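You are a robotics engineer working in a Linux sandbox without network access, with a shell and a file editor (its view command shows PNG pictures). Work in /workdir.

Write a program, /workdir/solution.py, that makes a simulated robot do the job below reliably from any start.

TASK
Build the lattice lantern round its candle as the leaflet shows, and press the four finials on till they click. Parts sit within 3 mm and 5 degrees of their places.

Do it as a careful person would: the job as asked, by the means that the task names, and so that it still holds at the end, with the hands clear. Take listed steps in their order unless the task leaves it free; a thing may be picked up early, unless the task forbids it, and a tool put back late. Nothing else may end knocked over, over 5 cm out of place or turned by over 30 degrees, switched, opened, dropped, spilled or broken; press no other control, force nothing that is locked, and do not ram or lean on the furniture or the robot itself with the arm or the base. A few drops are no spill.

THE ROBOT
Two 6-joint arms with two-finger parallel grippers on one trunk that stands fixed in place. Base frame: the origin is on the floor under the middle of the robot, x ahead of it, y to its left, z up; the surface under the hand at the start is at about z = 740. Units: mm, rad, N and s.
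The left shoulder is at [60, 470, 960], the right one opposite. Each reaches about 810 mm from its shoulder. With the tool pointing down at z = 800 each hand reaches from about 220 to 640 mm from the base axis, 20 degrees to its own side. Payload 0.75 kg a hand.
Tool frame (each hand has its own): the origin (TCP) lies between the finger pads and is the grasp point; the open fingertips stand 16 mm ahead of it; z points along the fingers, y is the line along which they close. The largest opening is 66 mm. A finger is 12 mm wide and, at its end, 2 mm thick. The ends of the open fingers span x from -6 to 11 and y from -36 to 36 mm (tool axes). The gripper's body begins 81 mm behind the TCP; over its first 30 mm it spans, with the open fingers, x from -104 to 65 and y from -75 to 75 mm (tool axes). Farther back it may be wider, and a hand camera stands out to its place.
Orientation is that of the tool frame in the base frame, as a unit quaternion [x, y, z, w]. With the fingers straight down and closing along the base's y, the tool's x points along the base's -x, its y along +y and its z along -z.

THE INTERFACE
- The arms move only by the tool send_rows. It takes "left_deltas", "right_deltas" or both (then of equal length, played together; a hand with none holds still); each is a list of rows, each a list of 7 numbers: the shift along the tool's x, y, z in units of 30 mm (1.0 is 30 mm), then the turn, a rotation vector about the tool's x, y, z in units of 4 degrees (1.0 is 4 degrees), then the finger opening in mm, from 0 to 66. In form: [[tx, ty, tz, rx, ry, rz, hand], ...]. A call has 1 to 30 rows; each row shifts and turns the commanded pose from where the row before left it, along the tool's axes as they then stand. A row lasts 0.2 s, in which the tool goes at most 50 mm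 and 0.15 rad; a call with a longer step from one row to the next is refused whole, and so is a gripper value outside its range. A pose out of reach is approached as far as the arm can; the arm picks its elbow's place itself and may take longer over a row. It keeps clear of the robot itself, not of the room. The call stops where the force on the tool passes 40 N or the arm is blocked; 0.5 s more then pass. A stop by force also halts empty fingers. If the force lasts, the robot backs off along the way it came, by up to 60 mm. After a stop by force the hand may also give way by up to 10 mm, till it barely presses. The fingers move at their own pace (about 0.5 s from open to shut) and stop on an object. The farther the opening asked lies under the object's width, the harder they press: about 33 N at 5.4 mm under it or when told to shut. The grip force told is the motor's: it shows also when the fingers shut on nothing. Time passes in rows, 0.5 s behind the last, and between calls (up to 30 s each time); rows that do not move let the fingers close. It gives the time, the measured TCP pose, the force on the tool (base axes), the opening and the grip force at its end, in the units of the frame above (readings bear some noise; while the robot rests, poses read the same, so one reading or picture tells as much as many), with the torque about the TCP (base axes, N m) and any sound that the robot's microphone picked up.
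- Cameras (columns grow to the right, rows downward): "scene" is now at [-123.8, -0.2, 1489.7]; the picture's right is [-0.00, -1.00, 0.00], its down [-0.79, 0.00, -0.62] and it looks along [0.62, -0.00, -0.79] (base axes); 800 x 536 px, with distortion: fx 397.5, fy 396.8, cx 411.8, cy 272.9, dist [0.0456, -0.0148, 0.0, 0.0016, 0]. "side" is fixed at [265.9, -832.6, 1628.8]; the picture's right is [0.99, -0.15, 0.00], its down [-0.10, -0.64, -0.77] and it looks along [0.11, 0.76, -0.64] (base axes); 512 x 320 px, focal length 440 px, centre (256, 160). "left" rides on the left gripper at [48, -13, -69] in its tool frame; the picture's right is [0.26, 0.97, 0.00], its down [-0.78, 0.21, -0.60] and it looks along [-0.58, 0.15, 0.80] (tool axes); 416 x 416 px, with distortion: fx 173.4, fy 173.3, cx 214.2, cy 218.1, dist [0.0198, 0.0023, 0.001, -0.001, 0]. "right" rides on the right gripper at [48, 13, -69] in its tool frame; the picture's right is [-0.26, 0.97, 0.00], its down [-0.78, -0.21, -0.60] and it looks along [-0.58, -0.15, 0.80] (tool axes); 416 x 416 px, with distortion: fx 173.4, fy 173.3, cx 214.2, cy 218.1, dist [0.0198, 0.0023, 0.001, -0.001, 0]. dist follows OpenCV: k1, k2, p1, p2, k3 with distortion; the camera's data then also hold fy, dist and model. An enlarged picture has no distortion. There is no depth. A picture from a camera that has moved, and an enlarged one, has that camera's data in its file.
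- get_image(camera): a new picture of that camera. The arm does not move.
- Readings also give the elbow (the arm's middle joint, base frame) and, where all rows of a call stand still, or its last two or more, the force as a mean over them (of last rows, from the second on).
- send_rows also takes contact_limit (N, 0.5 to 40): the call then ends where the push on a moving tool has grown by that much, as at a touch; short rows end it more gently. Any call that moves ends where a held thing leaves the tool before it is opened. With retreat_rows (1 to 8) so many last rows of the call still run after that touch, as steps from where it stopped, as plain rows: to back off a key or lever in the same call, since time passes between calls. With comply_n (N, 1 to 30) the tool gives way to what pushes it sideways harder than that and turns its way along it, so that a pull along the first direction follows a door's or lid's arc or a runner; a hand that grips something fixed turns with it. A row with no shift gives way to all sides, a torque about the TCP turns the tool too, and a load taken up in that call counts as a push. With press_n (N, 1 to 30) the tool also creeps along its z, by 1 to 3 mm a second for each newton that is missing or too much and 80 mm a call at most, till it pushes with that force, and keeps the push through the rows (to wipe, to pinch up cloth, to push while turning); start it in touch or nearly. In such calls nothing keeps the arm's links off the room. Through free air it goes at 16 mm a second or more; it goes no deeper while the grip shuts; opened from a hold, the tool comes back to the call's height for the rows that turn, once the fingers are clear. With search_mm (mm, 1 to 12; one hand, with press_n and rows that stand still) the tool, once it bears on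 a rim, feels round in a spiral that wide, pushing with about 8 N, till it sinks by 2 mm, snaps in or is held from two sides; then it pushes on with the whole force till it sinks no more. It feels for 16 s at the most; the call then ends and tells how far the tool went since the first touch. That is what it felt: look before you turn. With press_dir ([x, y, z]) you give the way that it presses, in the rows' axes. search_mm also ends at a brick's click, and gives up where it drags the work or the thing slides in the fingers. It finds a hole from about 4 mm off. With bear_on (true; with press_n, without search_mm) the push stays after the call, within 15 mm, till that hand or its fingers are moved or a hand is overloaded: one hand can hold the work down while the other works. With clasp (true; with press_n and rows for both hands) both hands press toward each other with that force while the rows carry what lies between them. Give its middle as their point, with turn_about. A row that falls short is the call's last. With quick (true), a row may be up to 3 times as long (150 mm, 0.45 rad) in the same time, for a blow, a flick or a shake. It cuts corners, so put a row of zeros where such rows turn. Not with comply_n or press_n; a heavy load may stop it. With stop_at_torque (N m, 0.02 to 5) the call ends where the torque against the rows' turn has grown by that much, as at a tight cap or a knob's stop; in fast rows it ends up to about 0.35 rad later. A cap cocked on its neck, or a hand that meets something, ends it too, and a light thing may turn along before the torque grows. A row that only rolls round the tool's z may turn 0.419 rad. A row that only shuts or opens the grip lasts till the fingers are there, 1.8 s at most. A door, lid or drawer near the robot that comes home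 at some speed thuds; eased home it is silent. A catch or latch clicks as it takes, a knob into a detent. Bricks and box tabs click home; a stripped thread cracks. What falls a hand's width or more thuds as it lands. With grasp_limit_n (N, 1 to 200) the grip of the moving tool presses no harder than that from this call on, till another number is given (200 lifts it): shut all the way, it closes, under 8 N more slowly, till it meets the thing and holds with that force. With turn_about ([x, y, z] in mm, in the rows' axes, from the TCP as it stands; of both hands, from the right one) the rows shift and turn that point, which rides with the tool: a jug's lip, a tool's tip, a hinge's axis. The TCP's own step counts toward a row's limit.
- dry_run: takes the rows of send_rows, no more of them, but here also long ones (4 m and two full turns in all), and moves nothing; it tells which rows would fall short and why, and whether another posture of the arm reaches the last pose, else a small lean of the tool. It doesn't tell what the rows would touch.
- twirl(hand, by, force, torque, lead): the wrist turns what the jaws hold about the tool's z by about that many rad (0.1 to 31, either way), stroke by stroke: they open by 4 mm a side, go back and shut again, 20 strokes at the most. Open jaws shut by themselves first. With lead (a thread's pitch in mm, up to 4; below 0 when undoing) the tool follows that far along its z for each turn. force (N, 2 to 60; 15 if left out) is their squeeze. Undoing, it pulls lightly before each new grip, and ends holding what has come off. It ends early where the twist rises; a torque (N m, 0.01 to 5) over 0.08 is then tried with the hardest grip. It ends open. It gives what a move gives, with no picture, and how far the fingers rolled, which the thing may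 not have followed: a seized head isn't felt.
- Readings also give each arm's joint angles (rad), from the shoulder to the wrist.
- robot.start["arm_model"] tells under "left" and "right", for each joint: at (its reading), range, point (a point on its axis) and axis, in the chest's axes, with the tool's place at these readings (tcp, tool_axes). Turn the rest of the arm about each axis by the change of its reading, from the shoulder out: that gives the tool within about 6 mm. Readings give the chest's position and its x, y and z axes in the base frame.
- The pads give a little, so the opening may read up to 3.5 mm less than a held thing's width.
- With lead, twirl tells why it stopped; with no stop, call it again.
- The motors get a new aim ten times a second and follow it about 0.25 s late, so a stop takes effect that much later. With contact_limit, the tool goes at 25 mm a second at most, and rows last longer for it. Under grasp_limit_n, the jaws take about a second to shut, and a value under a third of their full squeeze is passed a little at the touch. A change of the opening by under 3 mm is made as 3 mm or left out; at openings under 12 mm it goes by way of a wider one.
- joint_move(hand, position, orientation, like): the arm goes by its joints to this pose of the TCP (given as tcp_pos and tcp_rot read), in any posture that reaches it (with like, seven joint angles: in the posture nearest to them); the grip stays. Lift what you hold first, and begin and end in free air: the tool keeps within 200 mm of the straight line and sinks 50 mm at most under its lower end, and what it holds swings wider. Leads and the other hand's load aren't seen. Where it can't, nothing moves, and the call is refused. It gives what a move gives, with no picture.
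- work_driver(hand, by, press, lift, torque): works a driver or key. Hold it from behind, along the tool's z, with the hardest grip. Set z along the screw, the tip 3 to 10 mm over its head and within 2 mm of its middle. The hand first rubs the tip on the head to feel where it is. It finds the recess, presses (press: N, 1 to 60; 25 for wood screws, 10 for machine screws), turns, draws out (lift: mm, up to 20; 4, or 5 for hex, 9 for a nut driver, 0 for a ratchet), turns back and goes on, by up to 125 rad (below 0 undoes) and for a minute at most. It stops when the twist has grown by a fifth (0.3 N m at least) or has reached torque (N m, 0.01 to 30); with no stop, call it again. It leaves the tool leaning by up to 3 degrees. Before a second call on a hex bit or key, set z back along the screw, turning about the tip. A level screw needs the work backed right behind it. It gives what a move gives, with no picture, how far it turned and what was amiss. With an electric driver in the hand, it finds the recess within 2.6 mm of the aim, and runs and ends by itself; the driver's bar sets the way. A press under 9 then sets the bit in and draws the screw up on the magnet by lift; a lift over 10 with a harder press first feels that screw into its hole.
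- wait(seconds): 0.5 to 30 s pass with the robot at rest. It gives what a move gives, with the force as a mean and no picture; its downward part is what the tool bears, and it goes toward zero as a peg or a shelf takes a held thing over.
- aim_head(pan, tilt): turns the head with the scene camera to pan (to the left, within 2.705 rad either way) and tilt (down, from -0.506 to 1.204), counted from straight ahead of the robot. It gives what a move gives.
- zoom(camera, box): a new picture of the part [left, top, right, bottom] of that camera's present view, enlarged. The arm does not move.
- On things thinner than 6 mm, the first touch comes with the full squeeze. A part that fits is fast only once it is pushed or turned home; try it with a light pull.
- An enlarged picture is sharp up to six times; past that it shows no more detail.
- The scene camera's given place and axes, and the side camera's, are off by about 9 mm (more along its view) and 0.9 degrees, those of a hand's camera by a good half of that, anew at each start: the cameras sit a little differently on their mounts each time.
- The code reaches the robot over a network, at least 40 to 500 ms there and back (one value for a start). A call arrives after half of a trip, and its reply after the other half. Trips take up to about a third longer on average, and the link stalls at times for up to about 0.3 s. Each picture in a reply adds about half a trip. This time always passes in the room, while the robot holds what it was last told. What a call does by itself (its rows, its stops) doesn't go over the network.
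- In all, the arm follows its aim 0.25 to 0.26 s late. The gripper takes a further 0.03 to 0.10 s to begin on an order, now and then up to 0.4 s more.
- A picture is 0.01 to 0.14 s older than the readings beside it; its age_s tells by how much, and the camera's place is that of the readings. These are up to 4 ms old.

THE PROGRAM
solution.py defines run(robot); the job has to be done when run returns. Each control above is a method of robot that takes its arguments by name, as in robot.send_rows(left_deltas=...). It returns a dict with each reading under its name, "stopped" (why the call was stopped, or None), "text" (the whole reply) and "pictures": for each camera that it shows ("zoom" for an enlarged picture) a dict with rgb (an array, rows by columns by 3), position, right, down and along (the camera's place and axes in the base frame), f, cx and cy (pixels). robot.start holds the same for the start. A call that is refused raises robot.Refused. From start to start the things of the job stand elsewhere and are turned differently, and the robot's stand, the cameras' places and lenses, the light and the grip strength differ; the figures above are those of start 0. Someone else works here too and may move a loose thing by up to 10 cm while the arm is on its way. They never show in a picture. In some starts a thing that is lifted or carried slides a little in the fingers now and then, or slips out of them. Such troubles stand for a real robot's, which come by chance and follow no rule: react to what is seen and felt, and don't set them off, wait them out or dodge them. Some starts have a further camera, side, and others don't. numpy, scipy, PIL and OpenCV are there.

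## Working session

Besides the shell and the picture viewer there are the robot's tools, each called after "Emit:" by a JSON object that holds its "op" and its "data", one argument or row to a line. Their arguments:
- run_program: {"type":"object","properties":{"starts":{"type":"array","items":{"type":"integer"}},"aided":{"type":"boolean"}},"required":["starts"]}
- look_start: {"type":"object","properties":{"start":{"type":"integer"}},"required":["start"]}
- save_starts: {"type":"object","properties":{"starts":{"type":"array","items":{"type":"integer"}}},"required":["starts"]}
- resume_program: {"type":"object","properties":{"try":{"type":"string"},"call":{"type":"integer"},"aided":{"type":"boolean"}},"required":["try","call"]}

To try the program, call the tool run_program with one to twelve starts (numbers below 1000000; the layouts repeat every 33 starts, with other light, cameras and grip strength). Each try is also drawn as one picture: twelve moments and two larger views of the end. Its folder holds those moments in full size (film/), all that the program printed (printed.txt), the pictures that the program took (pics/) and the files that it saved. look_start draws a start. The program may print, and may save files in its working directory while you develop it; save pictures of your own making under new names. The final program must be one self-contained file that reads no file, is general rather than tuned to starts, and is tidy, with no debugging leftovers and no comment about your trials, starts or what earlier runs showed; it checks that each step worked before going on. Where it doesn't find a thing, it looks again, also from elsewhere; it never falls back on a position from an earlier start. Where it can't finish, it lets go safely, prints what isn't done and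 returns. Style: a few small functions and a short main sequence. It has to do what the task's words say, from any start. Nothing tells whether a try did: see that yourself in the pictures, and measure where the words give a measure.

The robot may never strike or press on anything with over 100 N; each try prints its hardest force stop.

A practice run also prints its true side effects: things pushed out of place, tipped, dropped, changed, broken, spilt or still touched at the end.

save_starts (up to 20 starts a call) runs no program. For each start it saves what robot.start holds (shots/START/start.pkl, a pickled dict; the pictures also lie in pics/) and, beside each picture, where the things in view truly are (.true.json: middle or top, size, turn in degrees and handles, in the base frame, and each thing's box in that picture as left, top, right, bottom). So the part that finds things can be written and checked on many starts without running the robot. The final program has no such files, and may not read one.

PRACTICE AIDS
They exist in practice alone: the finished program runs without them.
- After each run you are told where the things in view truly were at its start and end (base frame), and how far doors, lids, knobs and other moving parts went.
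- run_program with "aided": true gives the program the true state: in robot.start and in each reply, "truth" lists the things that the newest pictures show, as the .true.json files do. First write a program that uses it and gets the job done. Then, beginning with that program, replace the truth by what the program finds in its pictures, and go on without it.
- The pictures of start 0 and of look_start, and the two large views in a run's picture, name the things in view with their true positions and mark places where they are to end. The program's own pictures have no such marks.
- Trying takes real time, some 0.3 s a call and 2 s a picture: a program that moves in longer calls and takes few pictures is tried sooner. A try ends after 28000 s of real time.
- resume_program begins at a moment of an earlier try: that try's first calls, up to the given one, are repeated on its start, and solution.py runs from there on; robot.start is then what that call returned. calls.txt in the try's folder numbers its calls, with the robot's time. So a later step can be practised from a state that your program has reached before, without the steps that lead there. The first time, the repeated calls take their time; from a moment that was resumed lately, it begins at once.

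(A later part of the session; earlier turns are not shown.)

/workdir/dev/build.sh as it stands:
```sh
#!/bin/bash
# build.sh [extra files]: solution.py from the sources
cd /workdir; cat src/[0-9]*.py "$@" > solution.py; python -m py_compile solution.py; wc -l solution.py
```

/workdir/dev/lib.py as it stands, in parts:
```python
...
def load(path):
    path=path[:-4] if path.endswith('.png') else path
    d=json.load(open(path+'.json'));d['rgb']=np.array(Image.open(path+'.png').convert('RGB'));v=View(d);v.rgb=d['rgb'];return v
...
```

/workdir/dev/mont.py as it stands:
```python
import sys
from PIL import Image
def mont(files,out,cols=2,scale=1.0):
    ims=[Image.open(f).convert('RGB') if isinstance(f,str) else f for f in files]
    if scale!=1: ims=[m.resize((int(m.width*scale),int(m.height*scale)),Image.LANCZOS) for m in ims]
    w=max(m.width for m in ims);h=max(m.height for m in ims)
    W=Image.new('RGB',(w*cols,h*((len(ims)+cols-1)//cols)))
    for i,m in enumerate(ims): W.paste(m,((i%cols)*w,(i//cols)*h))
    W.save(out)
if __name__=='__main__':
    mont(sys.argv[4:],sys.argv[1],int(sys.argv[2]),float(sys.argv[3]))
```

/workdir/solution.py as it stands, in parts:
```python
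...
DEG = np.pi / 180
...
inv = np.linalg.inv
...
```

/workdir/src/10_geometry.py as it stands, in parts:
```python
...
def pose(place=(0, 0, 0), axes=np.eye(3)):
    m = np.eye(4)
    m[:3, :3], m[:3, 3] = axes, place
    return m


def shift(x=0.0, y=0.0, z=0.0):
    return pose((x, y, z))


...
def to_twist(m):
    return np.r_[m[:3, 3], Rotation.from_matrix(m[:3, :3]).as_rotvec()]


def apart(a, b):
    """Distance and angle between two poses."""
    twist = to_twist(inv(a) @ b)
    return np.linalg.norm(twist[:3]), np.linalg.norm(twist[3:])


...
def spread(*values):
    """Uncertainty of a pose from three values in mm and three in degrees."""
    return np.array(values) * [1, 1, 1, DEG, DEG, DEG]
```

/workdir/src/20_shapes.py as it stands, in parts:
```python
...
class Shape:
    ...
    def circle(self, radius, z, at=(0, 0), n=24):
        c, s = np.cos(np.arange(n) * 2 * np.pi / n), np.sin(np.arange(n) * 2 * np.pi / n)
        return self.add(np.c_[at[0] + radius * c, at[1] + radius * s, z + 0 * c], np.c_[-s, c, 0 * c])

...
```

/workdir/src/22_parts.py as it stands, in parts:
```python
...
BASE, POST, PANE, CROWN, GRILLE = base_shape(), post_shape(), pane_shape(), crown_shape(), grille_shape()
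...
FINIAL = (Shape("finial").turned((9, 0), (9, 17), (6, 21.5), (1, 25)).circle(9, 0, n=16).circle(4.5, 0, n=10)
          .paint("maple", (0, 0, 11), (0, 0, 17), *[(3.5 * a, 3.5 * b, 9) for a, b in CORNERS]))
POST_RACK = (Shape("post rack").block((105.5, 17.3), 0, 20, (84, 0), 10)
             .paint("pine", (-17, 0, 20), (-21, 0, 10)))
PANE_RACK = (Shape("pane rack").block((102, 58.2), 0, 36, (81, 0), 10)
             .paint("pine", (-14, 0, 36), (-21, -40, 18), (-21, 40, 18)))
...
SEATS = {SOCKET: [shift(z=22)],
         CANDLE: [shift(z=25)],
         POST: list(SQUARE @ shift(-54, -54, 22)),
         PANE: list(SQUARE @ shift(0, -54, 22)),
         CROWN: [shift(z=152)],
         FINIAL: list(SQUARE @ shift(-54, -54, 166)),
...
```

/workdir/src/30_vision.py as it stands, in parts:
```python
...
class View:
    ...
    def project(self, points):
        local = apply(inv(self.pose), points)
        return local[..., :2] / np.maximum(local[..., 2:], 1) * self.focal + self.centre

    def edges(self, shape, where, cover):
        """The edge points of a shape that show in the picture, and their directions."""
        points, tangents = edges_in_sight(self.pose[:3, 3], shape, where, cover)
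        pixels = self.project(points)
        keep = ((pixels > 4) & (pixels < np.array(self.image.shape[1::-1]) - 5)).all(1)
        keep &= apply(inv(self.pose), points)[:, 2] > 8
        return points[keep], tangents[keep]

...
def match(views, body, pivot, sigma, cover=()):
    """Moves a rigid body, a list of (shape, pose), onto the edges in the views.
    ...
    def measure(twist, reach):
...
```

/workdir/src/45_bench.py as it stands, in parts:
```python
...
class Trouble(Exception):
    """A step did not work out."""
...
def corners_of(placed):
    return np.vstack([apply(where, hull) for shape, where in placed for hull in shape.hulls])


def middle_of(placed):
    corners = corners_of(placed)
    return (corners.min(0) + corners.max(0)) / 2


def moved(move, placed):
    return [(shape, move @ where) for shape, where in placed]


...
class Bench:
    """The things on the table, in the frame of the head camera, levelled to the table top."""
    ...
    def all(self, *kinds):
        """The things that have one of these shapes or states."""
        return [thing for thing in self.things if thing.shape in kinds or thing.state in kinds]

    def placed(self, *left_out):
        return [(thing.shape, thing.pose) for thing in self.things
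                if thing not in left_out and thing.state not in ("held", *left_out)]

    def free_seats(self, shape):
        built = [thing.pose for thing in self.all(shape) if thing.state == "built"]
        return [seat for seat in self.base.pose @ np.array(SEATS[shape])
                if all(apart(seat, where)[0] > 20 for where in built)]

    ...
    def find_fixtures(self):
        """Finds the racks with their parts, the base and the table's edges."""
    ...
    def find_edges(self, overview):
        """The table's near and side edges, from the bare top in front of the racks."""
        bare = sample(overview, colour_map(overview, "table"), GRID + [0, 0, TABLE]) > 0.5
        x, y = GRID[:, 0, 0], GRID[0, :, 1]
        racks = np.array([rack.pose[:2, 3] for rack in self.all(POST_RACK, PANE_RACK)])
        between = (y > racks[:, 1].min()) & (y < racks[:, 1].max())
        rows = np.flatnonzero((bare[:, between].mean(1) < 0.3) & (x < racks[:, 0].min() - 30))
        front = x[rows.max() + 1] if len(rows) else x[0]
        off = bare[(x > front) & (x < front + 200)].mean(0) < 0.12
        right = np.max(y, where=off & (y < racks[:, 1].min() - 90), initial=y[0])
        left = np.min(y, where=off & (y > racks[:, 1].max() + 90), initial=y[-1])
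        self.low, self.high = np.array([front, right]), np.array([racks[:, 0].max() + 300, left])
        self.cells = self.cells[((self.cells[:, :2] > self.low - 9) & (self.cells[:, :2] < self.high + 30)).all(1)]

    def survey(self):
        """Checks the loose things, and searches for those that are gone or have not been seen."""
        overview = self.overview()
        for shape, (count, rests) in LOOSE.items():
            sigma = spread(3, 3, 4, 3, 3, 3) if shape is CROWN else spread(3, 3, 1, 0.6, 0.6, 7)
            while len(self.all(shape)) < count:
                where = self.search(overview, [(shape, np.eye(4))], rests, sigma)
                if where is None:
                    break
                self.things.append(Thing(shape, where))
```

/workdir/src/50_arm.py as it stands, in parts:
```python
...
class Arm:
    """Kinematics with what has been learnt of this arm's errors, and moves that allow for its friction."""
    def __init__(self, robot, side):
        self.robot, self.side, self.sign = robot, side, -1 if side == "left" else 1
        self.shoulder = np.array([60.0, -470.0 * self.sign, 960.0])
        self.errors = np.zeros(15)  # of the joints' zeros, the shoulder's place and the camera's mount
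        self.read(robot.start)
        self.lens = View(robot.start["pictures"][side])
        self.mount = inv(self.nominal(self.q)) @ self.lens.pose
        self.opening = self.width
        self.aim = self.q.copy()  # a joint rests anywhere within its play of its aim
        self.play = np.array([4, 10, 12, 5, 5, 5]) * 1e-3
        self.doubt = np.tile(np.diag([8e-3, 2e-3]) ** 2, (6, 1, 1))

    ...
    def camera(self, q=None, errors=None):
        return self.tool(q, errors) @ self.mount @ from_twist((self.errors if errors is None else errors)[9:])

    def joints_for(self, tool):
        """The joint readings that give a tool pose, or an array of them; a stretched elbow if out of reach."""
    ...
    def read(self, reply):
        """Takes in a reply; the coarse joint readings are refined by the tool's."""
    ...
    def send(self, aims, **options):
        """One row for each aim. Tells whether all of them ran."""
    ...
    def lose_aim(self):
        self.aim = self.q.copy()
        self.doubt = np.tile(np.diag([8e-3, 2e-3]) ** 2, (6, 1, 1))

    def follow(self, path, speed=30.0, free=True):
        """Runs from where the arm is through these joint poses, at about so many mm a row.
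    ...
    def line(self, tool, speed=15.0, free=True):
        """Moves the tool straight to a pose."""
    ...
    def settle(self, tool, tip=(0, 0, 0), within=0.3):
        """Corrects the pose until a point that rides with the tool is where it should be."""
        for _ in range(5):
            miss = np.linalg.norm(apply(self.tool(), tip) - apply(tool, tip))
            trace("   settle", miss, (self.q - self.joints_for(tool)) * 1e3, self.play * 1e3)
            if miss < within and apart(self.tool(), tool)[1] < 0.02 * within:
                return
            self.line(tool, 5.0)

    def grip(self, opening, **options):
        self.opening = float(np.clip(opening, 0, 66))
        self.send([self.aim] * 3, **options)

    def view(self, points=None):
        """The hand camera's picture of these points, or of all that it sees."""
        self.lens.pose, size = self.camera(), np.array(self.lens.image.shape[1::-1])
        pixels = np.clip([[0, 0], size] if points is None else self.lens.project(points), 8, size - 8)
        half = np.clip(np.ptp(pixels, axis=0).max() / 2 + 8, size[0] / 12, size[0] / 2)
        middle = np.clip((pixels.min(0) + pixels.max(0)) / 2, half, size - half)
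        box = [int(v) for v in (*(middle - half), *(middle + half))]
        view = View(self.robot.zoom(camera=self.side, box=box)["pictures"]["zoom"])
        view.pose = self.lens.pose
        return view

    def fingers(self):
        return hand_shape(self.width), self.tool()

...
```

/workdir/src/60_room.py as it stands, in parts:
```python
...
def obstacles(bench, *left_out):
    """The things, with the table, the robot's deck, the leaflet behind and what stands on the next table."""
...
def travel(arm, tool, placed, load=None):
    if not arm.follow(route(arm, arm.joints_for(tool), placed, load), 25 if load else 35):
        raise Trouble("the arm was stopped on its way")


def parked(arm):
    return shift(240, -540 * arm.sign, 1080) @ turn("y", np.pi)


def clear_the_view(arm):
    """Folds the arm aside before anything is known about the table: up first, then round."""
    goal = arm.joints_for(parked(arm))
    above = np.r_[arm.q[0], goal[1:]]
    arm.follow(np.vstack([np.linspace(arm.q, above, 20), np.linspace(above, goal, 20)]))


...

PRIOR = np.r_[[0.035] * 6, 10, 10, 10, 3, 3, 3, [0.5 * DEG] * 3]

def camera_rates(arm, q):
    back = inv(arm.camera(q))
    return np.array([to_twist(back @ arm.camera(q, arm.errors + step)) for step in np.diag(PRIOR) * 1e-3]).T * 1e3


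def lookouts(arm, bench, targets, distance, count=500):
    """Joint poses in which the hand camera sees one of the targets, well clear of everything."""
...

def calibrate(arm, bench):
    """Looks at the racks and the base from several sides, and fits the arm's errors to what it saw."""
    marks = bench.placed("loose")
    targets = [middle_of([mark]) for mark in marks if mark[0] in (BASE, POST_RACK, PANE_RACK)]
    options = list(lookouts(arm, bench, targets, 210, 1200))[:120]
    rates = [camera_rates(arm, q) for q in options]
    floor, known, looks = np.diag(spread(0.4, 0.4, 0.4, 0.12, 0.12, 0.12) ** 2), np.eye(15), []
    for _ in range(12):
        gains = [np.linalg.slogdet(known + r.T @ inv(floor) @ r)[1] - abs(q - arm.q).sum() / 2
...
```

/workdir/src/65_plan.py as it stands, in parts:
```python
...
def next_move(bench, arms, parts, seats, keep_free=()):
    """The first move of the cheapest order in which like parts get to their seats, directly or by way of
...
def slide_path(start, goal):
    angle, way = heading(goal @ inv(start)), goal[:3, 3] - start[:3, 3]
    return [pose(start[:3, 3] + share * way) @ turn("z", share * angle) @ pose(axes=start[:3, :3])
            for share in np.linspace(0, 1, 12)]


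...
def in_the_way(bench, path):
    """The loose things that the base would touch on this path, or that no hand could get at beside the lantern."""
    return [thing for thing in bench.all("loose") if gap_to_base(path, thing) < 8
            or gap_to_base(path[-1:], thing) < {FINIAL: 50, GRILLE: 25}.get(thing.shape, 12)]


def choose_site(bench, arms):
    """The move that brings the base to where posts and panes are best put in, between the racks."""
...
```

View /workdir/pics/a.png

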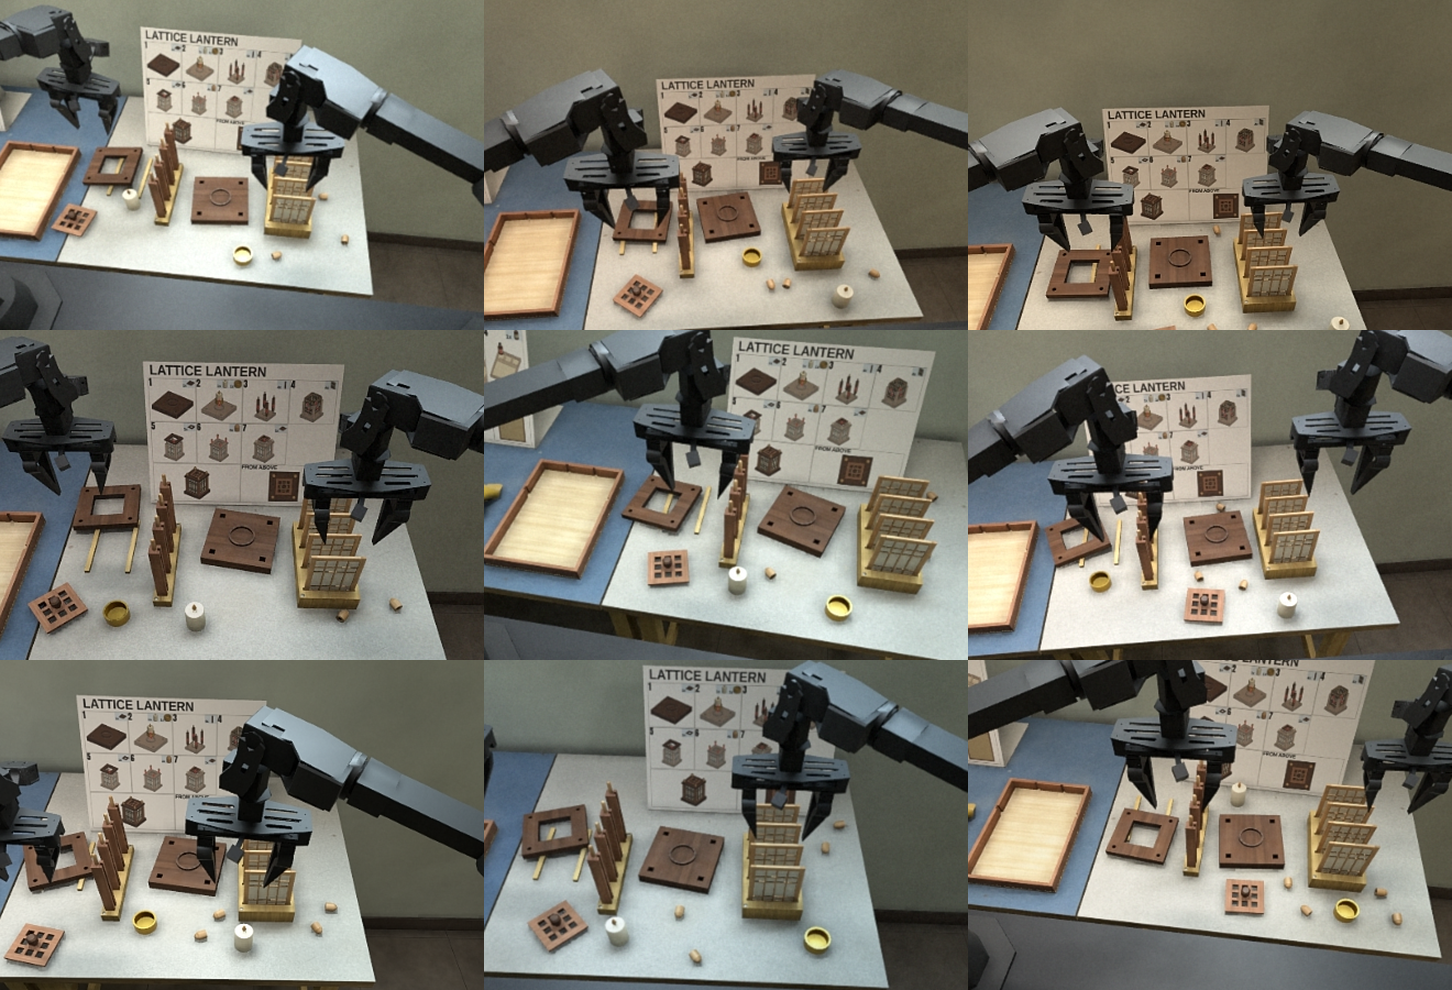

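```bash
cd /workdir; python - <<'E'
p='/workdir/src/60_room.py';s=open(p).read()
a=s.index('def calibrate');
s=s[:a]+'''def fit_errors(arm, looks, expected):
    """Fits the arm's errors to (joints, camera pose, weight) looks; gives their information and each misfit."""
    for _ in range(3):
        known, pull, misfits = np.eye(15), (expected - arm.errors) / PRIOR, []
        for q, seen, weight in looks:
            rate, miss = camera_rates(arm, q), to_twist(inv(arm.camera(q)) @ seen)
            known += rate.T @ weight @ rate
            pull += rate.T @ weight @ miss
            misfits.append(miss @ weight @ miss)
        arm.errors = arm.errors + PRIOR * np.linalg.solve(known, pull)
    return known, misfits


def calibrate(arm, bench):
    """Looks at the racks and the base from several sides, and fits the arm's errors to what it saw."""
    marks = bench.placed("loose")
    targets = [middle_of([mark]) for mark in marks if mark[0] in (BASE, POST_RACK, PANE_RACK)]
    options = list(lookouts(arm, bench, targets, 210, 1200))[:120]
    rates = [camera_rates(arm, q) for q in options]
    floor, expected = np.diag(spread(0.4, 0.4, 0.4, 0.12, 0.12, 0.12) ** 2), arm.errors
    known, looks = np.eye(15), []
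    for _ in range(20):
        gains = [np.linalg.slogdet(known + r.T @ inv(floor) @ r)[1] - abs(q - arm.q).sum() / 2
                 for q, r in zip(options, rates)]
        goal, _ = options.pop(np.argmax(gains)), rates.pop(np.argmax(gains))
        travel(arm, arm.tool(goal), obstacles(bench))
        view, rate = arm.view(), camera_rates(arm, arm.q)
        sigma = np.sqrt(np.diag(rate @ inv(known) @ rate.T + 4 * floor))
        cover = [arm.fingers(), *bench.placed("fixed", "racked", "built")]
        move, quality, information = max((match([view], marks, view.pose, sigma * scale, cover) for scale in (1, 2)),
                                         key=lambda fit: fit[1])
        trace("calib", arm.q, quality, to_twist(inv(view.pose) @ move @ view.pose) / spread(1, 1, 1, 1, 1, 1))
        if quality > 0.53:
            looks.append((arm.q, inv(move) @ view.pose, inv(inv(information + np.diag(sigma ** -2)) + floor)))
            known, misfits = fit_errors(arm, looks, expected)
            while len(looks) > 3 and max(misfits) > 40:
                trace("   outlier", np.array(misfits))
                del looks[np.argmax(misfits)]
                known, misfits = fit_errors(arm, looks, expected)
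        if len(looks) == 7:
            trace("errors", arm.errors / PRIOR, np.array(misfits))
            return
    raise Trouble(f"the {arm.side} hand's camera could not be matched to the table")
'''
s=s.replace("PRIOR = np.r_[[0.035] * 6, 10, 10, 10,","PRIOR = np.r_[[0.035] * 6, 15, 15, 6,")
s=s.replace('''def clear_the_view(arm):''','''def park(arm, bench):
    travel(arm, parked(arm), obstacles(bench))


def clear_the_view(arm):''')
open(p,'w').write(s)
E
cat > src/70_handle.py <<'E'


# ---------------------------------------------------------------- taking and putting

def sight(bench, arm, thing):
    """The pose of a thing as this arm reckons it, from its hand's camera."""
    body, known = [(thing.shape, thing.pose)], [arm.fingers(), *bench.placed(thing)]
    view = arm.view(corners_of(body), 15)
    move, quality, _ = match([view], body, pose(middle_of(body)), spread(3, 3, 1.2, 1, 1, 4), known)
    trace("sight", thing.shape.name, quality, to_twist(inv(pose(middle_of(body))) @ move @ pose(middle_of(body))) / spread(1, 1, 1, 1, 1, 1))
    snap("sight", view, moved(move, body), known)
    if quality < 0.45:
        raise Trouble(f"the {thing.shape.name} is not where it was")
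    return move @ thing.pose


def grasp(bench, move):
    """Closes the hand on a thing; gives the thing's pose in the hand."""
    arm, thing, how = move.arm, move.thing, HANDLING[move.thing.shape]
    arm.grip(how.opening)
    travel(arm, thing.pose @ move.grip @ shift(z=-STAND_OFF), obstacles(bench))
    where = sight(bench, arm, thing)
    arm.line(where @ move.grip @ shift(z=-14))
    arm.line(where @ move.grip, 5)
    arm.settle(where @ move.grip, within=0.9)
    hold = inv(arm.tool()) @ where
    arm.grip(0)
    trace("grasp", arm.width, to_twist(hold @ move.grip) / spread(1, 1, 1, 1, 1, 1))
    if not how.width - 4.5 < arm.width < how.opening - 2:
        raise Trouble(f"the fingers did not close on the {thing.shape.name}")
    return shift(y=-(hold @ move.grip)[1, 3]) @ hold


def look_in_hand(arm, view, shape, hold, sigma, cover):
    """The pose in the hand at which the view shows a held part."""
    tool = arm.tool()
    move, quality, _ = match([view], [(shape, tool @ hold)], tool @ shift(z=11), sigma, [arm.fingers(), *cover])
    trace("   in hand", quality, to_twist(inv(tool @ shift(z=11)) @ move @ tool @ shift(z=11)) / spread(1, 1, 1, 1, 1, 1))
    return inv(tool) @ move @ tool @ hold, quality


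def take(bench, move):
    arm, thing = move.arm, move.thing
    hold = grasp(bench, move)
    thing.state = "held"
    arm.line(shift(z=LIFT) @ arm.tool(), 6, free=False)
    view = arm.view(corners_of([(thing.shape, arm.tool() @ hold)]))
    hold, quality = look_in_hand(arm, view, thing.shape, hold, spread(1.5, 1, 1.5, 2, 4, 2), bench.placed())
    snap("held", view, [(thing.shape, arm.tool() @ hold)], [arm.fingers()])
    return hold


def gauge(bench, move, hold, offset):
    """Looks at the held part over its goal. Gives its pose in the hand, and the offset from the
    bench's frame to this arm's reckoning."""
    arm, shape = move.arm, move.thing.shape
    lantern, held = moved(offset, bench.placed("fixed", "racked", "loose")), (shape, arm.tool() @ hold)
    others = moved(offset, bench.placed("built"))
    view = arm.view(corners_of([held, (shape, offset @ move.goal)]), 40)
    step, quality, _ = match([view], lantern, offset @ move.goal, spread(1.5, 1.5, 1, 0.4, 0.4, 0.6), [arm.fingers(), held, *others])
    trace("   lantern", quality, to_twist(inv(pose((offset @ move.goal)[:3, 3])) @ step @ pose((offset @ move.goal)[:3, 3])) / spread(1, 1, 1, 1, 1, 1))
    hold, quality = look_in_hand(arm, view, shape, hold, spread(0.7, 0.5, 0.7, 1, 1.5, 1), moved(step, lantern))
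    snap("gauge", view, [(shape, arm.tool() @ hold), *moved(step, lantern)], [arm.fingers()])
    return hold, step @ offset


def put(bench, move, hold):
    arm, thing, how = move.arm, move.thing, HANDLING[move.thing.shape]
    offset = np.eye(4)

    def over(height):
        return shift(z=height) @ offset @ move.goal @ inv(hold)

    def miss():
        now, goal = arm.tool() @ hold, offset @ move.goal
        return np.r_[now[:3, 3] - goal[:3, 3], to_twist(now @ inv(goal))[3:] / DEG]

    travel(arm, over(how.depth + 14), obstacles(bench), (thing.shape, hold))
    hold, offset = gauge(bench, move, hold, offset)
    for attempt in range(6):
        arm.line(over(how.depth + 3), 5)
        hold, offset = gauge(bench, move, hold, offset)
        arm.settle(over(how.depth + 2), hold[:3, 3], 0.5)
        trace("over", miss())
        inside = max(how.depth - 7, -2)
        arm.line(over(inside), 3, free=False)
        trace("in", inside, miss(), arm.reply[arm.side + "_force"])
        if miss()[2] < max(inside, 0) + 2.5:
            break
    else:
        raise Trouble(f"the {thing.shape.name} does not go in")
    if inside > -2:
        arm.line(over(-2), 6, free=False)
    trace("down", miss(), arm.reply[arm.side + "_force"], arm.reply["text"][-200:] if thing.shape is FINIAL else "")
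    if thing.shape is FINIAL:
        arm.send([arm.aim] * 10, press_n=20, press_dir=[float(v) for v in -arm.tool()[2, :3]])
        trace("pressed", miss(), arm.reply["text"])
        arm.lose_aim()
    arm.grip(how.opening)
    thing.pose = move.goal
    arm.line(arm.tool() @ shift(z=-STAND_OFF), 10, free=False)


def slide_base(bench, move):
    arm, base = move.arm, bench.base
    hold = grasp(bench, move)
    start = arm.tool() @ hold
    arm.follow(arm.joints_for(shift(z=3) @ np.array(slide_path(start, move.goal)) @ inv(hold)), 10, free=False)
    arm.line(shift(z=-0.5) @ move.goal @ inv(hold), 3, free=False)
    base.pose = arm.tool() @ hold
    trace("base at", base.pose[:3, 3], arm.width)
    arm.grip(66)
    arm.line(arm.tool() @ shift(z=-STAND_OFF), 10, free=False)
E
python - <<'E'
p='/workdir/src/50_arm.py';s=open(p).read()
s=s.replace("def view(self, points=None):","def view(self, points=None, margin=8):").replace("np.ptp(pixels, axis=0).max() / 2 + 8,","np.ptp(pixels, axis=0).max() / 2 + margin,")
s=s.replace('''trace("   settle", miss, (self.q - self.joints_for(tool)) * 1e3, self.play * 1e3)''','''trace("   settle", miss)''')
open(p,'w').write(s)
p='/workdir/src/45_bench.py';s=open(p).read()
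s=s.replace('''    def survey(self):''','''    def measure(self, thing, sigma):
        """Looks closely at a thing; gives its pose and how well that fits the picture."""
        body, known = [(thing.shape, thing.pose)], self.placed(thing)
        view = self.view(corners_of(body))
        move, quality, _ = match([view], body, pose(middle_of(body)), sigma, known)
        trace("measure", thing.shape.name, quality, to_twist(inv(pose(middle_of(body))) @ move @ pose(middle_of(body))) / spread(1, 1, 1, 1, 1, 1))
        snap("measure", view, moved(move, body), known)
        return move @ thing.pose, quality

    def survey(self):''')
s=s.replace("""        self.low, self.high = np.array([front, right])""","""        trace("edges", front - racks[:, 0].min(), right, left)
        self.low, self.high = np.array([front, right])""")
open(p,'w').write(s)
E
cat > src/98_debug.py <<'E'


SNAPS = [0]


def trace(*values):
    with np.printoptions(precision=2, suppress=True, linewidth=200):
        print(*[round(float(v), 2) if isinstance(v, (float, np.floating)) else v for v in values])


def snap(name, view, placed, cover=()):
    SNAPS[0] += 1
    im = np.uint8(view.image)[..., ::-1].copy()
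    scale = max(1, 800 // max(im.shape))
    im = cv2.resize(im, None, fx=scale, fy=scale, interpolation=cv2.INTER_CUBIC)
    for i, (shape, where) in enumerate(placed):
        for u in (view.project(view.edges(shape, where, [*placed[:i], *placed[i + 1:], *cover])[0]) + .5) * scale - .5:
            cv2.circle(im, (int(round(u[0] * 8)), int(round(u[1] * 8))), 9, (0, 255, 0) if i == 0 else (255, 255, 0), -1, cv2.LINE_AA, 3)
    cv2.imwrite(f"s{SNAPS[0]:03d}_{name}.jpg", im)
    print(f"      [s{SNAPS[0]:03d}]")
E
cat > dev/x4.py <<'E'


def run(robot):
    arms = [Arm(robot, side) for side in ("left", "right")]
    for arm in arms:
        clear_the_view(arm)
    bench = Bench(robot)
    bench.find_fixtures()
    bench.survey()
    for arm in arms:
        arm.errors[6:9] = arms[0].errors[6:9]
        calibrate(arm, bench)
        park(arm, bench)
    move = choose_site(bench, arms)
    trace("in the way", [t.shape.name for t in in_the_way(bench, slide_path(bench.base.pose, move.goal))])
    slide_base(bench, move)
    park(move.arm, bench)
    bench.base.pose, _ = bench.measure(bench.base, spread(3, 3, 0.3, 0.1, 0.1, 3))
    for shape in SEATS:
        while bench.free_seats(shape):
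            bench.survey()
            move = next_move(bench, arms, [t for t in bench.all(shape) if t.state != "built"], bench.free_seats(shape))
            seat = any(apart(move.goal, s)[0] < 1 for s in bench.free_seats(shape))
            put(bench, move, take(bench, move))
            move.thing.state = "built" if seat else "loose"
            park(move.arm, bench)
            move.thing.pose, _ = bench.measure(move.thing, spread(1, 1, 1, 1, 1, 1))
E
dev/build.sh dev/x4.py
```

```text
1270 solution.py
```

Emit:
{"op": "run_program", "data": {
  "starts": [15]
}}

```text
start 15: the program crashed; ended at 0 s after 1 calls; force stops 0; side effects: none; picture: runs/014_start15/film.png
truly, at the start (base frame, mm): lantern base middle [553.0, -3.0, 754.0], turned 156.0 degrees; brass candle socket middle [367.0, -125.0, 751.0], turned -159.0 degrees; battery candle middle [367.0, 124.0, 774.0], turned -52.0 degrees; grooved post middle [441.0, 145.0, 830.0], turned -90.0 degrees; grooved post middle [497.0, 145.0, 830.0], turned -90.0 degrees; grooved post middle [553.0, 145.0, 830.0], turned -90.0 degrees; grooved post middle [609.0, 145.0, 830.0], turned -90.0 degrees; lattice pane middle [444.0, -180.0, 810.0], turned -90.0 degrees; lattice pane middle [498.0, -180.0, 810.0], turned -90.0 degrees; lattice pane middle [552.0, -180.0, 810.0], turned -90.0 degrees; lattice pane middle [606.0, -180.0, 810.0], turned -90.0 degrees; crown frame middle [620.0, 253.0, 754.0], turned -3.0 degrees; lattice grille middle [373.0, 255.0, 757.0], turned -83.0 degrees; finial middle [416.0, -281.0, 749.0], turned 144.0 degrees; finial middle [413.0, -330.0, 749.0], turned -32.0 degrees; finial middle [492.0, -294.0, 749.0], turned 94.0 degrees
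truly, at the end (base frame, mm): lantern base middle [553.0, -3.0, 754.0], turned 156.0 degrees; brass candle socket middle [367.0, -125.0, 751.0], turned -159.0 degrees; battery candle middle [367.0, 124.0, 774.0], turned -52.0 degrees; grooved post middle [441.0, 145.0, 830.0], turned -90.0 degrees; grooved post middle [497.0, 145.0, 830.0], turned -90.0 degrees; grooved post middle [553.0, 145.0, 830.0], turned -90.0 degrees; grooved post middle [609.0, 145.0, 830.0], turned -90.0 degrees; lattice pane middle [444.0, -180.0, 810.0], turned -90.0 degrees; lattice pane middle [498.0, -180.0, 810.0], turned -90.0 degrees; lattice pane middle [552.0, -180.0, 810.0], turned -90.0 degrees; lattice pane middle [606.0, -180.0, 810.0], turned -90.0 degrees; crown frame middle [620.0, 253.0, 754.0], turned -3.0 degrees; lattice grille middle [373.0, 255.0, 757.0], turned -83.0 degrees; finial middle [416.0, -281.0, 749.0], turned 144.0 degrees; finial middle [413.0, -330.0, 749.0], turned -32.0 degrees; finial middle [492.0, -294.0, 749.0], turned 94.0 degrees
Traceback (most recent call last):
  File "solution.py", line 1249, in run
    clear_the_view(arm)
    ~~~~~~~~~~~~~~^^^^^
  File "solution.py", line 870, in clear_the_view
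    arm.follow(np.vstack([np.linspace(arm.q, above, 20), np.linspace(above, goal, 20)]))
    ~~~~~~~~~~^^^^^^^^^^^^^^^^^^^^^^^^^^^^^^^^^^^^^^^^^^^^^^^^^^^^^^^^^^^^^^^^^^^^^^^^^^
  File "solution.py", line 733, in follow
    if not self.send([*aims, aims[-1], aims[-1], wanted[-1]]):
           ~~~~~~~~~^^^^^^^^^^^^^^^^^^^^^^^^^^^^^^^^^^^^^^^^^
  File "solution.py", line 708, in send
    self.read(self.robot.send_rows(**{self.side + "_deltas": rows[first:first + 30]}, **options))
              ~~~~~~~~~~~~~~~~~~~~^^^^^^^^^^^^^^^^^^^^^^^^^^^^^^^^^^^^^^^^^^^^^^^^^^^^^^^^^^^^^^
Refused: 66.1 is not a number from 0 to 66
```

```bash
cd /workdir; sed -i 's/        self.opening = self.width$/        self.opening = min(self.width, 66.0)/' src/50_arm.py; dev/build.sh dev/x4.py
```

```text
1270 solution.py
```

Emit:
{"op": "run_program", "data": {
  "starts": [15]
}}

```text
start 15: the program crashed; ended at 395 s after 200 calls; force stops 0; side effects: lantern post1 is still touched; picture: runs/015_start15/film.png
truly, at the start (base frame, mm): lantern base middle [553.0, -3.0, 754.0], turned 156.0 degrees; brass candle socket middle [367.0, -125.0, 751.0], turned -159.0 degrees; battery candle middle [367.0, 124.0, 774.0], turned -52.0 degrees; grooved post middle [441.0, 145.0, 830.0], turned -90.0 degrees; grooved post middle [497.0, 145.0, 830.0], turned -90.0 degrees; grooved post middle [553.0, 145.0, 830.0], turned -90.0 degrees; grooved post middle [609.0, 145.0, 830.0], turned -90.0 degrees; lattice pane middle [444.0, -180.0, 810.0], turned -90.0 degrees; lattice pane middle [498.0, -180.0, 810.0], turned -90.0 degrees; lattice pane middle [552.0, -180.0, 810.0], turned -90.0 degrees; lattice pane middle [606.0, -180.0, 810.0], turned -90.0 degrees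; crown frame middle [620.0, 253.0, 754.0], turned -3.0 degrees; lattice grille middle [373.0, 255.0, 757.0], turned -83.0 degrees; finial middle [416.0, -281.0, 749.0], turned 144.0 degrees; finial middle [413.0, -330.0, 749.0], turned -32.0 degrees; finial middle [492.0, -294.0, 749.0], turned 94.0 degrees
truly, at the end (base frame, mm): lantern base middle [382.0, 26.0, 754.0], turned -169.0 degrees; brass candle socket middle [382.0, 26.0, 773.0], turned -29.0 degrees; battery candle middle [383.0, 25.0, 800.0], turned -161.0 degrees; grooved post middle [441.0, 145.0, 830.0], turned -90.0 degrees; grooved post middle [340.0, -38.0, 847.0], turned 11.0 degrees; grooved post middle [553.0, 145.0, 830.0], turned -90.0 degrees; grooved post middle [609.0, 145.0, 830.0], turned -90.0 degrees; lattice pane middle [444.0, -180.0, 810.0], turned -90.0 degrees; lattice pane middle [498.0, -180.0, 810.0], turned -90.0 degrees; lattice pane middle [552.0, -180.0, 810.0], turned -90.0 degrees; lattice pane middle [606.0, -180.0, 810.0], turned -90.0 degrees; crown frame middle [620.0, 253.0, 754.0], turned -3.0 degrees; lattice grille middle [373.0, 255.0, 757.0], turned -83.0 degrees; finial middle [416.0, -281.0, 749.0], turned 144.0 degrees; finial middle [413.0, -330.0, 749.0], turned -32.0 degrees; finial middle [492.0, -294.0, 749.0], turned 94.0 degrees
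1.86
   settle 1.54
   settle 2.44
grasp 19.0 [-0.14 -0.77 -0.5   0.08 -0.13 -0.1 ]
   in hand 0.66 [ 0.05  0.04 -0.58  0.46  0.03 -0.35]
      [s016]
   lantern 0.74 [-1.14 -0.45  1.28  0.4  -0.01  0.22]
   in hand 0.71 [ 0.07 -0.13  0.    0.03  0.07  0.13]
      [s017]
   lantern 0.76 [-0.13 -0.42  0.01 -0.    0.04 -0.03]
   in hand 0.75 [-0.01  0.04  0.06  0.02  0.01  0.09]
      [s018]
   settle 5.68
   settle 3.3
   settle 2.1
   settle 0.4
over [-0.21  0.14 16.69  0.1   0.04  0.07]
in 8 [ 2.58 -1.64 14.21 -0.12 -0.53 -0.13] [-0.1, 1.2, 1.1]
   lantern 0.74 [-0.25  0.    0.15 -0.02  0.04 -0.09]
   in hand 0.72 [ 0.   -0.04 -0.02 -0.58  0.97  0.38]
      [s019]
   settle 3.0
   settle 2.68
   settle 2.89
   settle 4.08
   settle 3.42
over [ 0.66 -2.65 18.17 -0.48 -0.07  0.16]
in 8 [ 4.96 -4.76 15.39 -0.65 -1.08 -0.22] [2.1, -3.3, 5.8]
   lantern 0.75 [ 0.72 -0.92  0.1  -0.12 -0.06 -0.02]
   in hand 0.66 [-0.02 -0.04 -0.07 -0.47  0.77  0.39]
      [s020]
   settle 4.6
   settle 1.99
   settle 1.5
   settle 1.33
   settle 3.55
over [-0.07 -0.49 18.68 -0.08 -0.02 -0.03]
in 8 [ 3.53 -2.02 15.59 -0.44 -0.82 -0.4 ] [1.7, 1.0, 3.5]
   lantern 0.74 [-0.79  0.95 -0.03  0.07  0.02 -0.02]
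   in hand 0.66 [-0.09  0.01 -0.    0.11  0.41  0.12]
      [s021]
   settle 1.41
   settle 2.08
   settle 2.2
   settle 1.29
   settle 0.46
over [ 0.12 -0.43 16.9  -0.16  0.1   0.11]
in 8 [ 1.43 -1.38 10.67 -0.31 -0.38 -0.11] [2.2, -4.8, -0.6]
   lantern 0.74 [-0.39  0.87  0.11  0.1  -0.01 -0.34]
   in hand 0.7 [-0.07 -0.03  0.18 -0.13  0.47  0.15]
      [s022]
   settle 0.35
over [ 0.13 -0.31 17.11 -0.04  0.3   0.25]
in 8 [ 0.7   0.5  14.72 -0.12 -0.41  0.06] [-0.9, 2.2, -0.7]
   lantern 0.73 [-0.23 -0.05 -0.14 -0.02  0.04  0.01]
   in hand 0.67 [-0.16  0.01 -0.18  0.34  0.6  -0.13]
      [s023]
   settle 5.26
   settle 4.05
   settle 1.34
   settle 2.17
   settle 1.22
over [ 0.42 -0.7  17.27 -0.19 -0.08 -0.1 ]
in 8 [ 1.73 -1.12 15.31 -0.36 -0.39  0.  ] [0.4, -2.4, 3.6]
Traceback (most recent call last):
  File "solution.py", line 1267, in run
    put(bench, move, take(bench, move))
    ~~~^^^^^^^^^^^^^^^^^^^^^^^^^^^^^^^^
  File "solution.py", line 1201, in put
    raise Trouble(f"the {thing.shape.name} does not go in")
<run_path>.Trouble: the post does not go in
```

```bash
cd /workdir; grep -v "^search\|^calib\|\[s0" runs/015_start15/printed.txt | cut -c1-150 | head -85 | awk '/settle/{printf "%s ", $2; next}{print}'; ls runs/015_start15 | head -40; cd dev; python mont.py /workdir/pics/a.png 3 0.6 ../runs/015_start15/s0{01,04,05,10,16,18}*.jpg
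```

```text
edges -155.2 -396.0 372.0
errors [ 0.18 -0.   -0.   -0.43 -0.69  2.75 -0.45 -0.58  0.19  1.6  -0.52  2.07 -0.54  0.28 -0.93] [ 3.54  2.25  3.48  7.24 10.75  6.03  7.44]
errors [ 0.14 -0.1   0.04 -0.66 -0.46 -1.5  -0.41 -0.41 -0.4   1.13 -0.04  1.48 -1.3  -0.33 -0.92] [ 3.95 11.56  3.98  1.93  1.73 15.43  2.03]
site 4.49 [378.    14.34] 15.0 1.31
in the way ['candle']
sight base 0.76 [-1.28 -0.56  0.42  0.07  0.05  0.36]
4.23 4.14 2.74 2.95 2.19 grasp 55.7 [ 1.97 -0.85  1.08  0.06  0.18 -0.09]
base at [380.99  14.76 738.76] 55.7
measure base 0.81 [ 0.7   3.85 -0.01 -0.01  0.06 -3.81]
plan socket 0.89 0 0 0.89 right 20.0
sight socket 0.67 [ 0.62 -0.97 -0.1  -0.06 -0.23  0.  ]
4.07 5.32 1.8 1.26 1.65 grasp 46.5 [ 0.1  -0.79 -0.29  0.25  0.06  0.19]
   in hand 0.59 [ 0.19 -0.15 -0.19 -0.18  0.02  0.06]
   lantern 0.68 [-0.34 -1.23  0.15  0.05  0.06  0.02]
   in hand 0.64 [-0.   -0.04  0.14 -0.    0.03 -0.  ]
   lantern 0.71 [ 0.14 -0.28  0.53  0.    0.1   0.03]
   in hand 0.75 [ 0.07  0.03 -0.08 -0.06  0.13  0.02]
3.69 4.68 4.41 3.79 1.35 over [-0.53 -0.88  7.76 -0.38  0.34 -0.04]
in -1 [ 0.21  2.9   5.9   0.55 -0.28  0.2 ] [-2.9, -4.1, -0.2]
   lantern 0.74 [-1.32 -1.4   0.02 -0.03  0.05  0.04]
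   in hand 0.65 [-0.04 -0.02 -0.02  0.07 -0.84 -0.02]
4.52 2.99 1.4 2.17 1.95 over [-0.19  0.98  9.14  0.01 -0.1  -0.07]
in -1 [-0.65 -0.14  0.25  0.02  0.08 -0.13] [-1.6, -2.6, -1.9]
down [ 1.36  2.1   0.28  0.3  -0.2   0.06] [-0.8, -0.4, -1.2] 
measure socket 0.84 [-0.05  0.66 -0.05 -0.05 -0.1  -0.  ]
plan candle 0.0 0 0 0.0 left 10.0
sight candle 0.52 [-0.8  -0.73  0.86  0.46  0.03  0.02]
2.51 4.3 2.28 1.18 0.69 grasp 35.3 [ 0.22 -0.66 -0.01  0.23 -0.09 -0.15]
   in hand 0.61 [ 0.29  0.13  0.56  0.21 -0.03 -0.03]
   lantern 0.74 [-1.42 -1.01  1.72 -0.04  0.27  0.07]
   in hand 0.62 [ 0.07 -0.05 -0.03  0.01 -0.01 -0.  ]
   lantern 0.76 [-0.09  0.13  0.22  0.13  0.14 -0.  ]
   in hand 0.7 [ 0.11 -0.    0.    0.03  0.34 -0.  ]
3.27 2.43 1.32 1.24 1.93 over [ 1.04 -1.05 22.22 -0.26 -0.32 -0.07]
in 12 [ 1.51 -0.32 18.89 -0.28 -0.19 -0.04] [-1.7, 1.8, 0.3]
   lantern 0.73 [-0.06  0.28  0.08  0.18  0.18  0.01]
   in hand 0.62 [-0.11  0.01 -0.01 -0.07 -0.37  0.01]
2.14 0.38 over [-0.04 -0.37 21.01 -0.06 -0.07 -0.  ]
in 12 [ 0.26  1.11 11.08  0.22 -0.01  0.09] [0.2, 0.9, -1.0]
down [ 1.17 -1.52  1.27 -0.42 -0.42 -0.02] [1.9, -1.9, 0.9] 
measure candle 0.61 [ 1.04 -0.97  0.83 -0.03 -0.11  0.  ]
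plan post 1.41 1 3 0.29 left 25.0
sight post 0.79 [ 0.34 -0.77 -0.5   0.04 -0.05  0.27]
2.23 1.75 1.86 1.54 2.44 grasp 19.0 [-0.14 -0.77 -0.5   0.08 -0.13 -0.1 ]
   in hand 0.66 [ 0.05  0.04 -0.58  0.46  0.03 -0.35]
   lantern 0.74 [-1.14 -0.45  1.28  0.4  -0.01  0.22]
   in hand 0.71 [ 0.07 -0.13  0.    0.03  0.07  0.13]
   lantern 0.76 [-0.13 -0.42  0.01 -0.    0.04 -0.03]
calls.txt
film
film.png
pics
printed.txt
s001_sight.jpg
s002_measure.jpg
s003_sight.jpg
s004_held.jpg
s005_gauge.jpg
s006_gauge.jpg
s007_gauge.jpg
s008_measure.jpg
s009_sight.jpg
s010_held.jpg
s011_gauge.jpg
s012_gauge.jpg
s013_gauge.jpg
s014_measure.jpg
s015_sight.jpg
s016_held.jpg
s017_gauge.jpg
s018_gauge.jpg
s019_gauge.jpg
s020_gauge.jpg
s021_gauge.jpg
s022_gauge.jpg
s023_gauge.jpg
solution.py
```

View /workdir/pics/a.png

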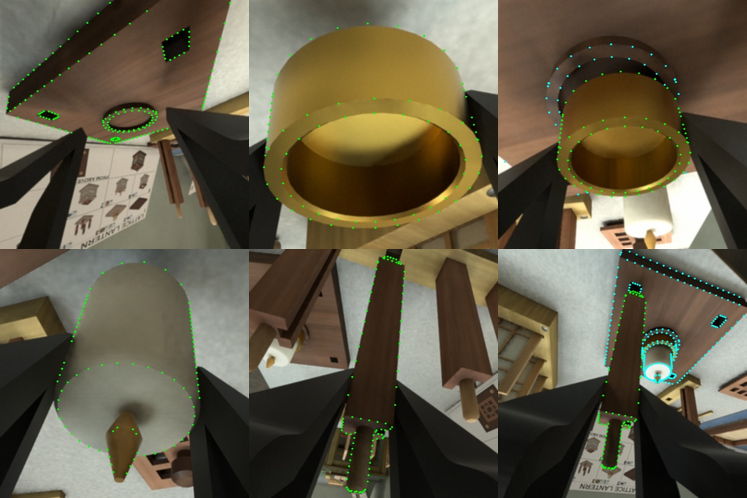

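```bash
cd /workdir/dev; sed -n 1,40p x2.py; ls ../runs/012_start45 ../runs/013_start45; python - <<'E'
from lib import *
log,mount=pickle.load(open('../runs/013_start45/log.pkl','rb'))
a0,q0=log[0][:2]
for k,(a,q,r,p) in enumerate(log):
    if k in range(6,30) or k>33: print(k,round(r['t'],1),((a-a0)*1e3).round(1)[:3],((q-q0)*1e3).round(1),r['left_force'])
print(log[0][2]['text'])
E
```

```text
def run(robot):
    import pickle
    arm = Arm(robot, "left"); other = Arm(robot, "right")
    clear_the_view(arm); clear_the_view(other)
    goal = arm.joints_for(shift(400, 150, 1000) @ turn("z", -0.8) @ turn("y", np.pi - 0.3))
    arm.follow(np.linspace(arm.q, goal, 30))
    log = []
    for j in range(6):
        a0 = arm.aim.copy(); amp = 22 if j in (1, 2) else 12
        for v in [*range(0, amp, 2), *range(amp, -amp, -2), *range(-amp, amp, 2), *range(amp, -1, -2)]:
            arm.send([a0 + np.eye(6)[j] * v * 1e-3] * 2)
            log.append((j, arm.aim.copy(), arm.q.copy(), np.delete(arm.reply["left_joint angles"], 2)))
    pickle.dump(log, open("log.pkl", "wb"))
../runs/012_start45:
calls.txt
film
film.png
log.pkl
pics
printed.txt
solution.py

../runs/013_start45:
calls.txt
film
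film.png
log.pkl
pics
printed.txt
solution.py
6 35.8 [0. 0. 0.] [-0.2 -1.3  3.3 -0.1 -0.1 -0. ] [1.7, -1.0, 0.0]
7 37.7 [0. 0. 0.] [-0.3 -1.3  3.3 -0.2  0.  -0. ] [0.5, -1.0, 0.1]
8 39.5 [0. 0. 0.] [-0.8 -2.   5.   0.3 -1.9 -0.1] [1.6, -1.7, 0.5]
9 41.3 [0.  0.5 1.5] [-0.9 -2.   5.1  0.2 -1.8 -0.1] [1.0, -0.6, -0.3]
10 43.1 [0. 1. 3.] [-0.9 -1.9  4.7  0.4  9.8 -0.1] [-1.1, 2.3, 0.0]
11 45.0 [0.  1.5 4.5] [-0.9 -1.2  3.5 -1.5  7.1 -0. ] [-0.3, -0.3, 0.0]
12 46.8 [0. 2. 6.] [-0.8 -2.   5.5 -1.5  0.5 -0. ] [1.6, -2.1, 0.4]
13 48.7 [0.  2.5 7.5] [-0.8 -1.5  4.9 -1.4  6.7 -0. ] [-1.1, 0.7, 0.6]
14 50.5 [0. 3. 9.] [-0.8 -1.4  5.1 -1.4  6.8 -0. ] [0.3, 0.2, 1.0]
15 52.3 [ 0.   3.5 10.5] [-0.6 -2.   9.  -1.4  1.1 -0. ] [2.9, -1.7, 0.8]
16 54.2 [ 0.  4. 12.] [-0.7 -1.8 10.  -1.4  5.  -0. ] [0.5, -0.2, 0.1]
17 56.1 [ 0.   4.5 13.5] [-0.7 -1.5 14.7 -1.5  1.6 -0. ] [2.1, -1.3, 1.4]
18 57.9 [ 0.  5. 15.] [-0.6 -1.7 16.5 -1.4 -1.6 -0. ] [1.5, -1.4, 1.2]
19 59.8 [ 0.   5.5 16.5] [-0.6 -1.7 17.2 -1.5  1.1 -0. ] [0.5, -0.6, 0.6]
20 61.8 [ 0.  6. 18.] [-0.8 -1.8 18.8 -1.5  0.8 -0. ] [2.1, -2.4, 1.0]
21 63.6 [ 0.   6.5 19.5] [-1.1 -1.6 21.5 -1.6  0.4  0. ] [0.5, 0.5, 0.0]
22 65.5 [ 0.  7. 21.] [-1.1 -1.6 23.3 -1.5  0.2  0. ] [1.5, -3.1, 1.2]
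23 67.3 [ 0.   7.5 22.5] [-0.8 -1.3 24.5 -1.4  0.1  0. ] [-0.5, -1.5, 1.2]
24 69.3 [ 0.  8. 24.] [-0.8 -1.6 25.9 -1.5 -0.3 -0. ] [2.2, -2.2, 0.6]
25 71.2 [ 0.   8.5 25.5] [-0.7 -1.7 30.5 -1.4 -5.6 -0. ] [2.1, -1.5, 0.9]
26 73.2 [ 0.  9. 27.] [-1.4 -1.4 35.4  0.2 -6.8 -0. ] [1.5, -2.1, 0.4]
27 75.0 [ 0.   9.5 28.5] [-1.4 -1.5 36.5  0.2 -5.8 -0. ] [0.6, -1.0, -0.4]
28 77.4 [ 0.   9.5 28.5] [-1.4 -1.3 36.7  0.2 -5.7 -0. ] [0.2, 0.3, -0.4]
29 80.0 [ 0.   9.5 28.5] [-1.4 -1.4 37.   0.2 -5.2 -0. ] [0.1, -0.9, 0.2]
34 92.4 [ 1.   9.5 28.5] [-1.3 -1.3 38.8  0.2 -5.5 -0.2] [-0.1, 0.7, 0.6]
35 95.0 [ 2.   9.5 28.5] [-1.2 -1.2 38.9  0.2 -5.5 -0.2] [-0.6, 1.2, -0.4]
36 97.6 [ 3.   9.5 28.5] [-1.1 -0.4 37.8  0.2 -4.  -0.2] [-0.2, 1.1, 0.2]
37 100.2 [ 4.   9.5 28.5] [-1.1 -0.4 38.3  0.3 -5.4 -0. ] [0.8, -0.6, -0.4]
38 103.1 [ 5.   9.5 28.5] [-0.4 -0.2 38.5 -0.  -5.3  0. ] [1.4, -0.1, -0.1]
39 105.9 [ 6.   9.5 28.5] [-0.1 -0.4 40.1  0.1 -5.7  0.1] [0.3, -0.1, 0.6]
40 108.5 [ 7.   9.5 28.5] [ 0.4 -0.3 40.2  0.2 -5.7  1.9] [-0.1, 1.3, -0.3]
41 111.1 [ 8.   9.5 28.5] [ 0.7 -0.3 40.3  0.3 -5.6  2. ] [0.8, 0.1, 0.2]
42 113.8 [ 9.   9.5 28.5] [ 2.3  0.3 36.3 -1.7  5.2  1.9] [-1.6, 2.4, -0.3]
43 116.5 [10.   9.5 28.5] [ 4.1  0.3 35.5 -1.6  5.4  1.9] [-2.5, 3.4, -1.3]
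44 119.2 [11.   9.5 28.5] [ 5.4  0.4 35.3 -1.8  5.2  1.9] [-1.9, 1.1, -0.1]
45 121.8 [12.   9.5 28.5] [ 5.7  0.6 35.2 -1.7  5.   1.9] [0.0, 1.7, 0.1]
46 124.5 [13.   9.5 28.5] [ 6.8  1.9 33.2 -2.   5.4  2. ] [-0.8, 2.3, 0.1]
47 127.2 [14.   9.5 28.5] [ 7.7  2.  32.9 -1.8  5.   1.8] [-0.5, 1.8, -0.1]
t: 24.8
left_tcp_pos: [433.1, 51.8, 896.6]
left_tcp_rot: [0.398, 0.916, -0.018, 0.045]
left_force: [3.1, -3.7, 1.2]
left_mean force: [3.19, -3.21, 0.18]
left_ft_torque: [0.05, -0.01, 0.02]
left_grip_width: 66.0
left_gripper_force: 0.1
left_joint angles: [0.845, 0.735, 0.0, 0.995, -0.005, 1.318, 0.024]
left_elbow: [222.9, 287.1, 1143.1]
right_tcp_pos: [237.8, -540.5, 1074.7]
right_tcp_rot: [-0.003, 1.0, 0.012, -0.001]
right_force: [-0.5, 0.3, -0.9]
right_mean force: [-0.65, 0.3, -0.76]
right_ft_torque: [0.03, -0.01, 0.04]
right_grip_width: 66.0
right_gripper_force: 0.1
right_joint angles: [-0.4, -0.546, 0.0, 2.026, 0.021, 1.674, -0.403]
right_elbow: [-37.1, -429.2, 1247.1]
left joints allow a turn about the tool's z of: [2.967, -2.967]
chest position: [-0.1, -0.0, 960.1]
chest axes: [[1.0, 0.0, 0.0], [0.0, 1.0, 0.0], [0.0, 0.0, 1.0]]
head pan, tilt: [0.194, 0.787]
```

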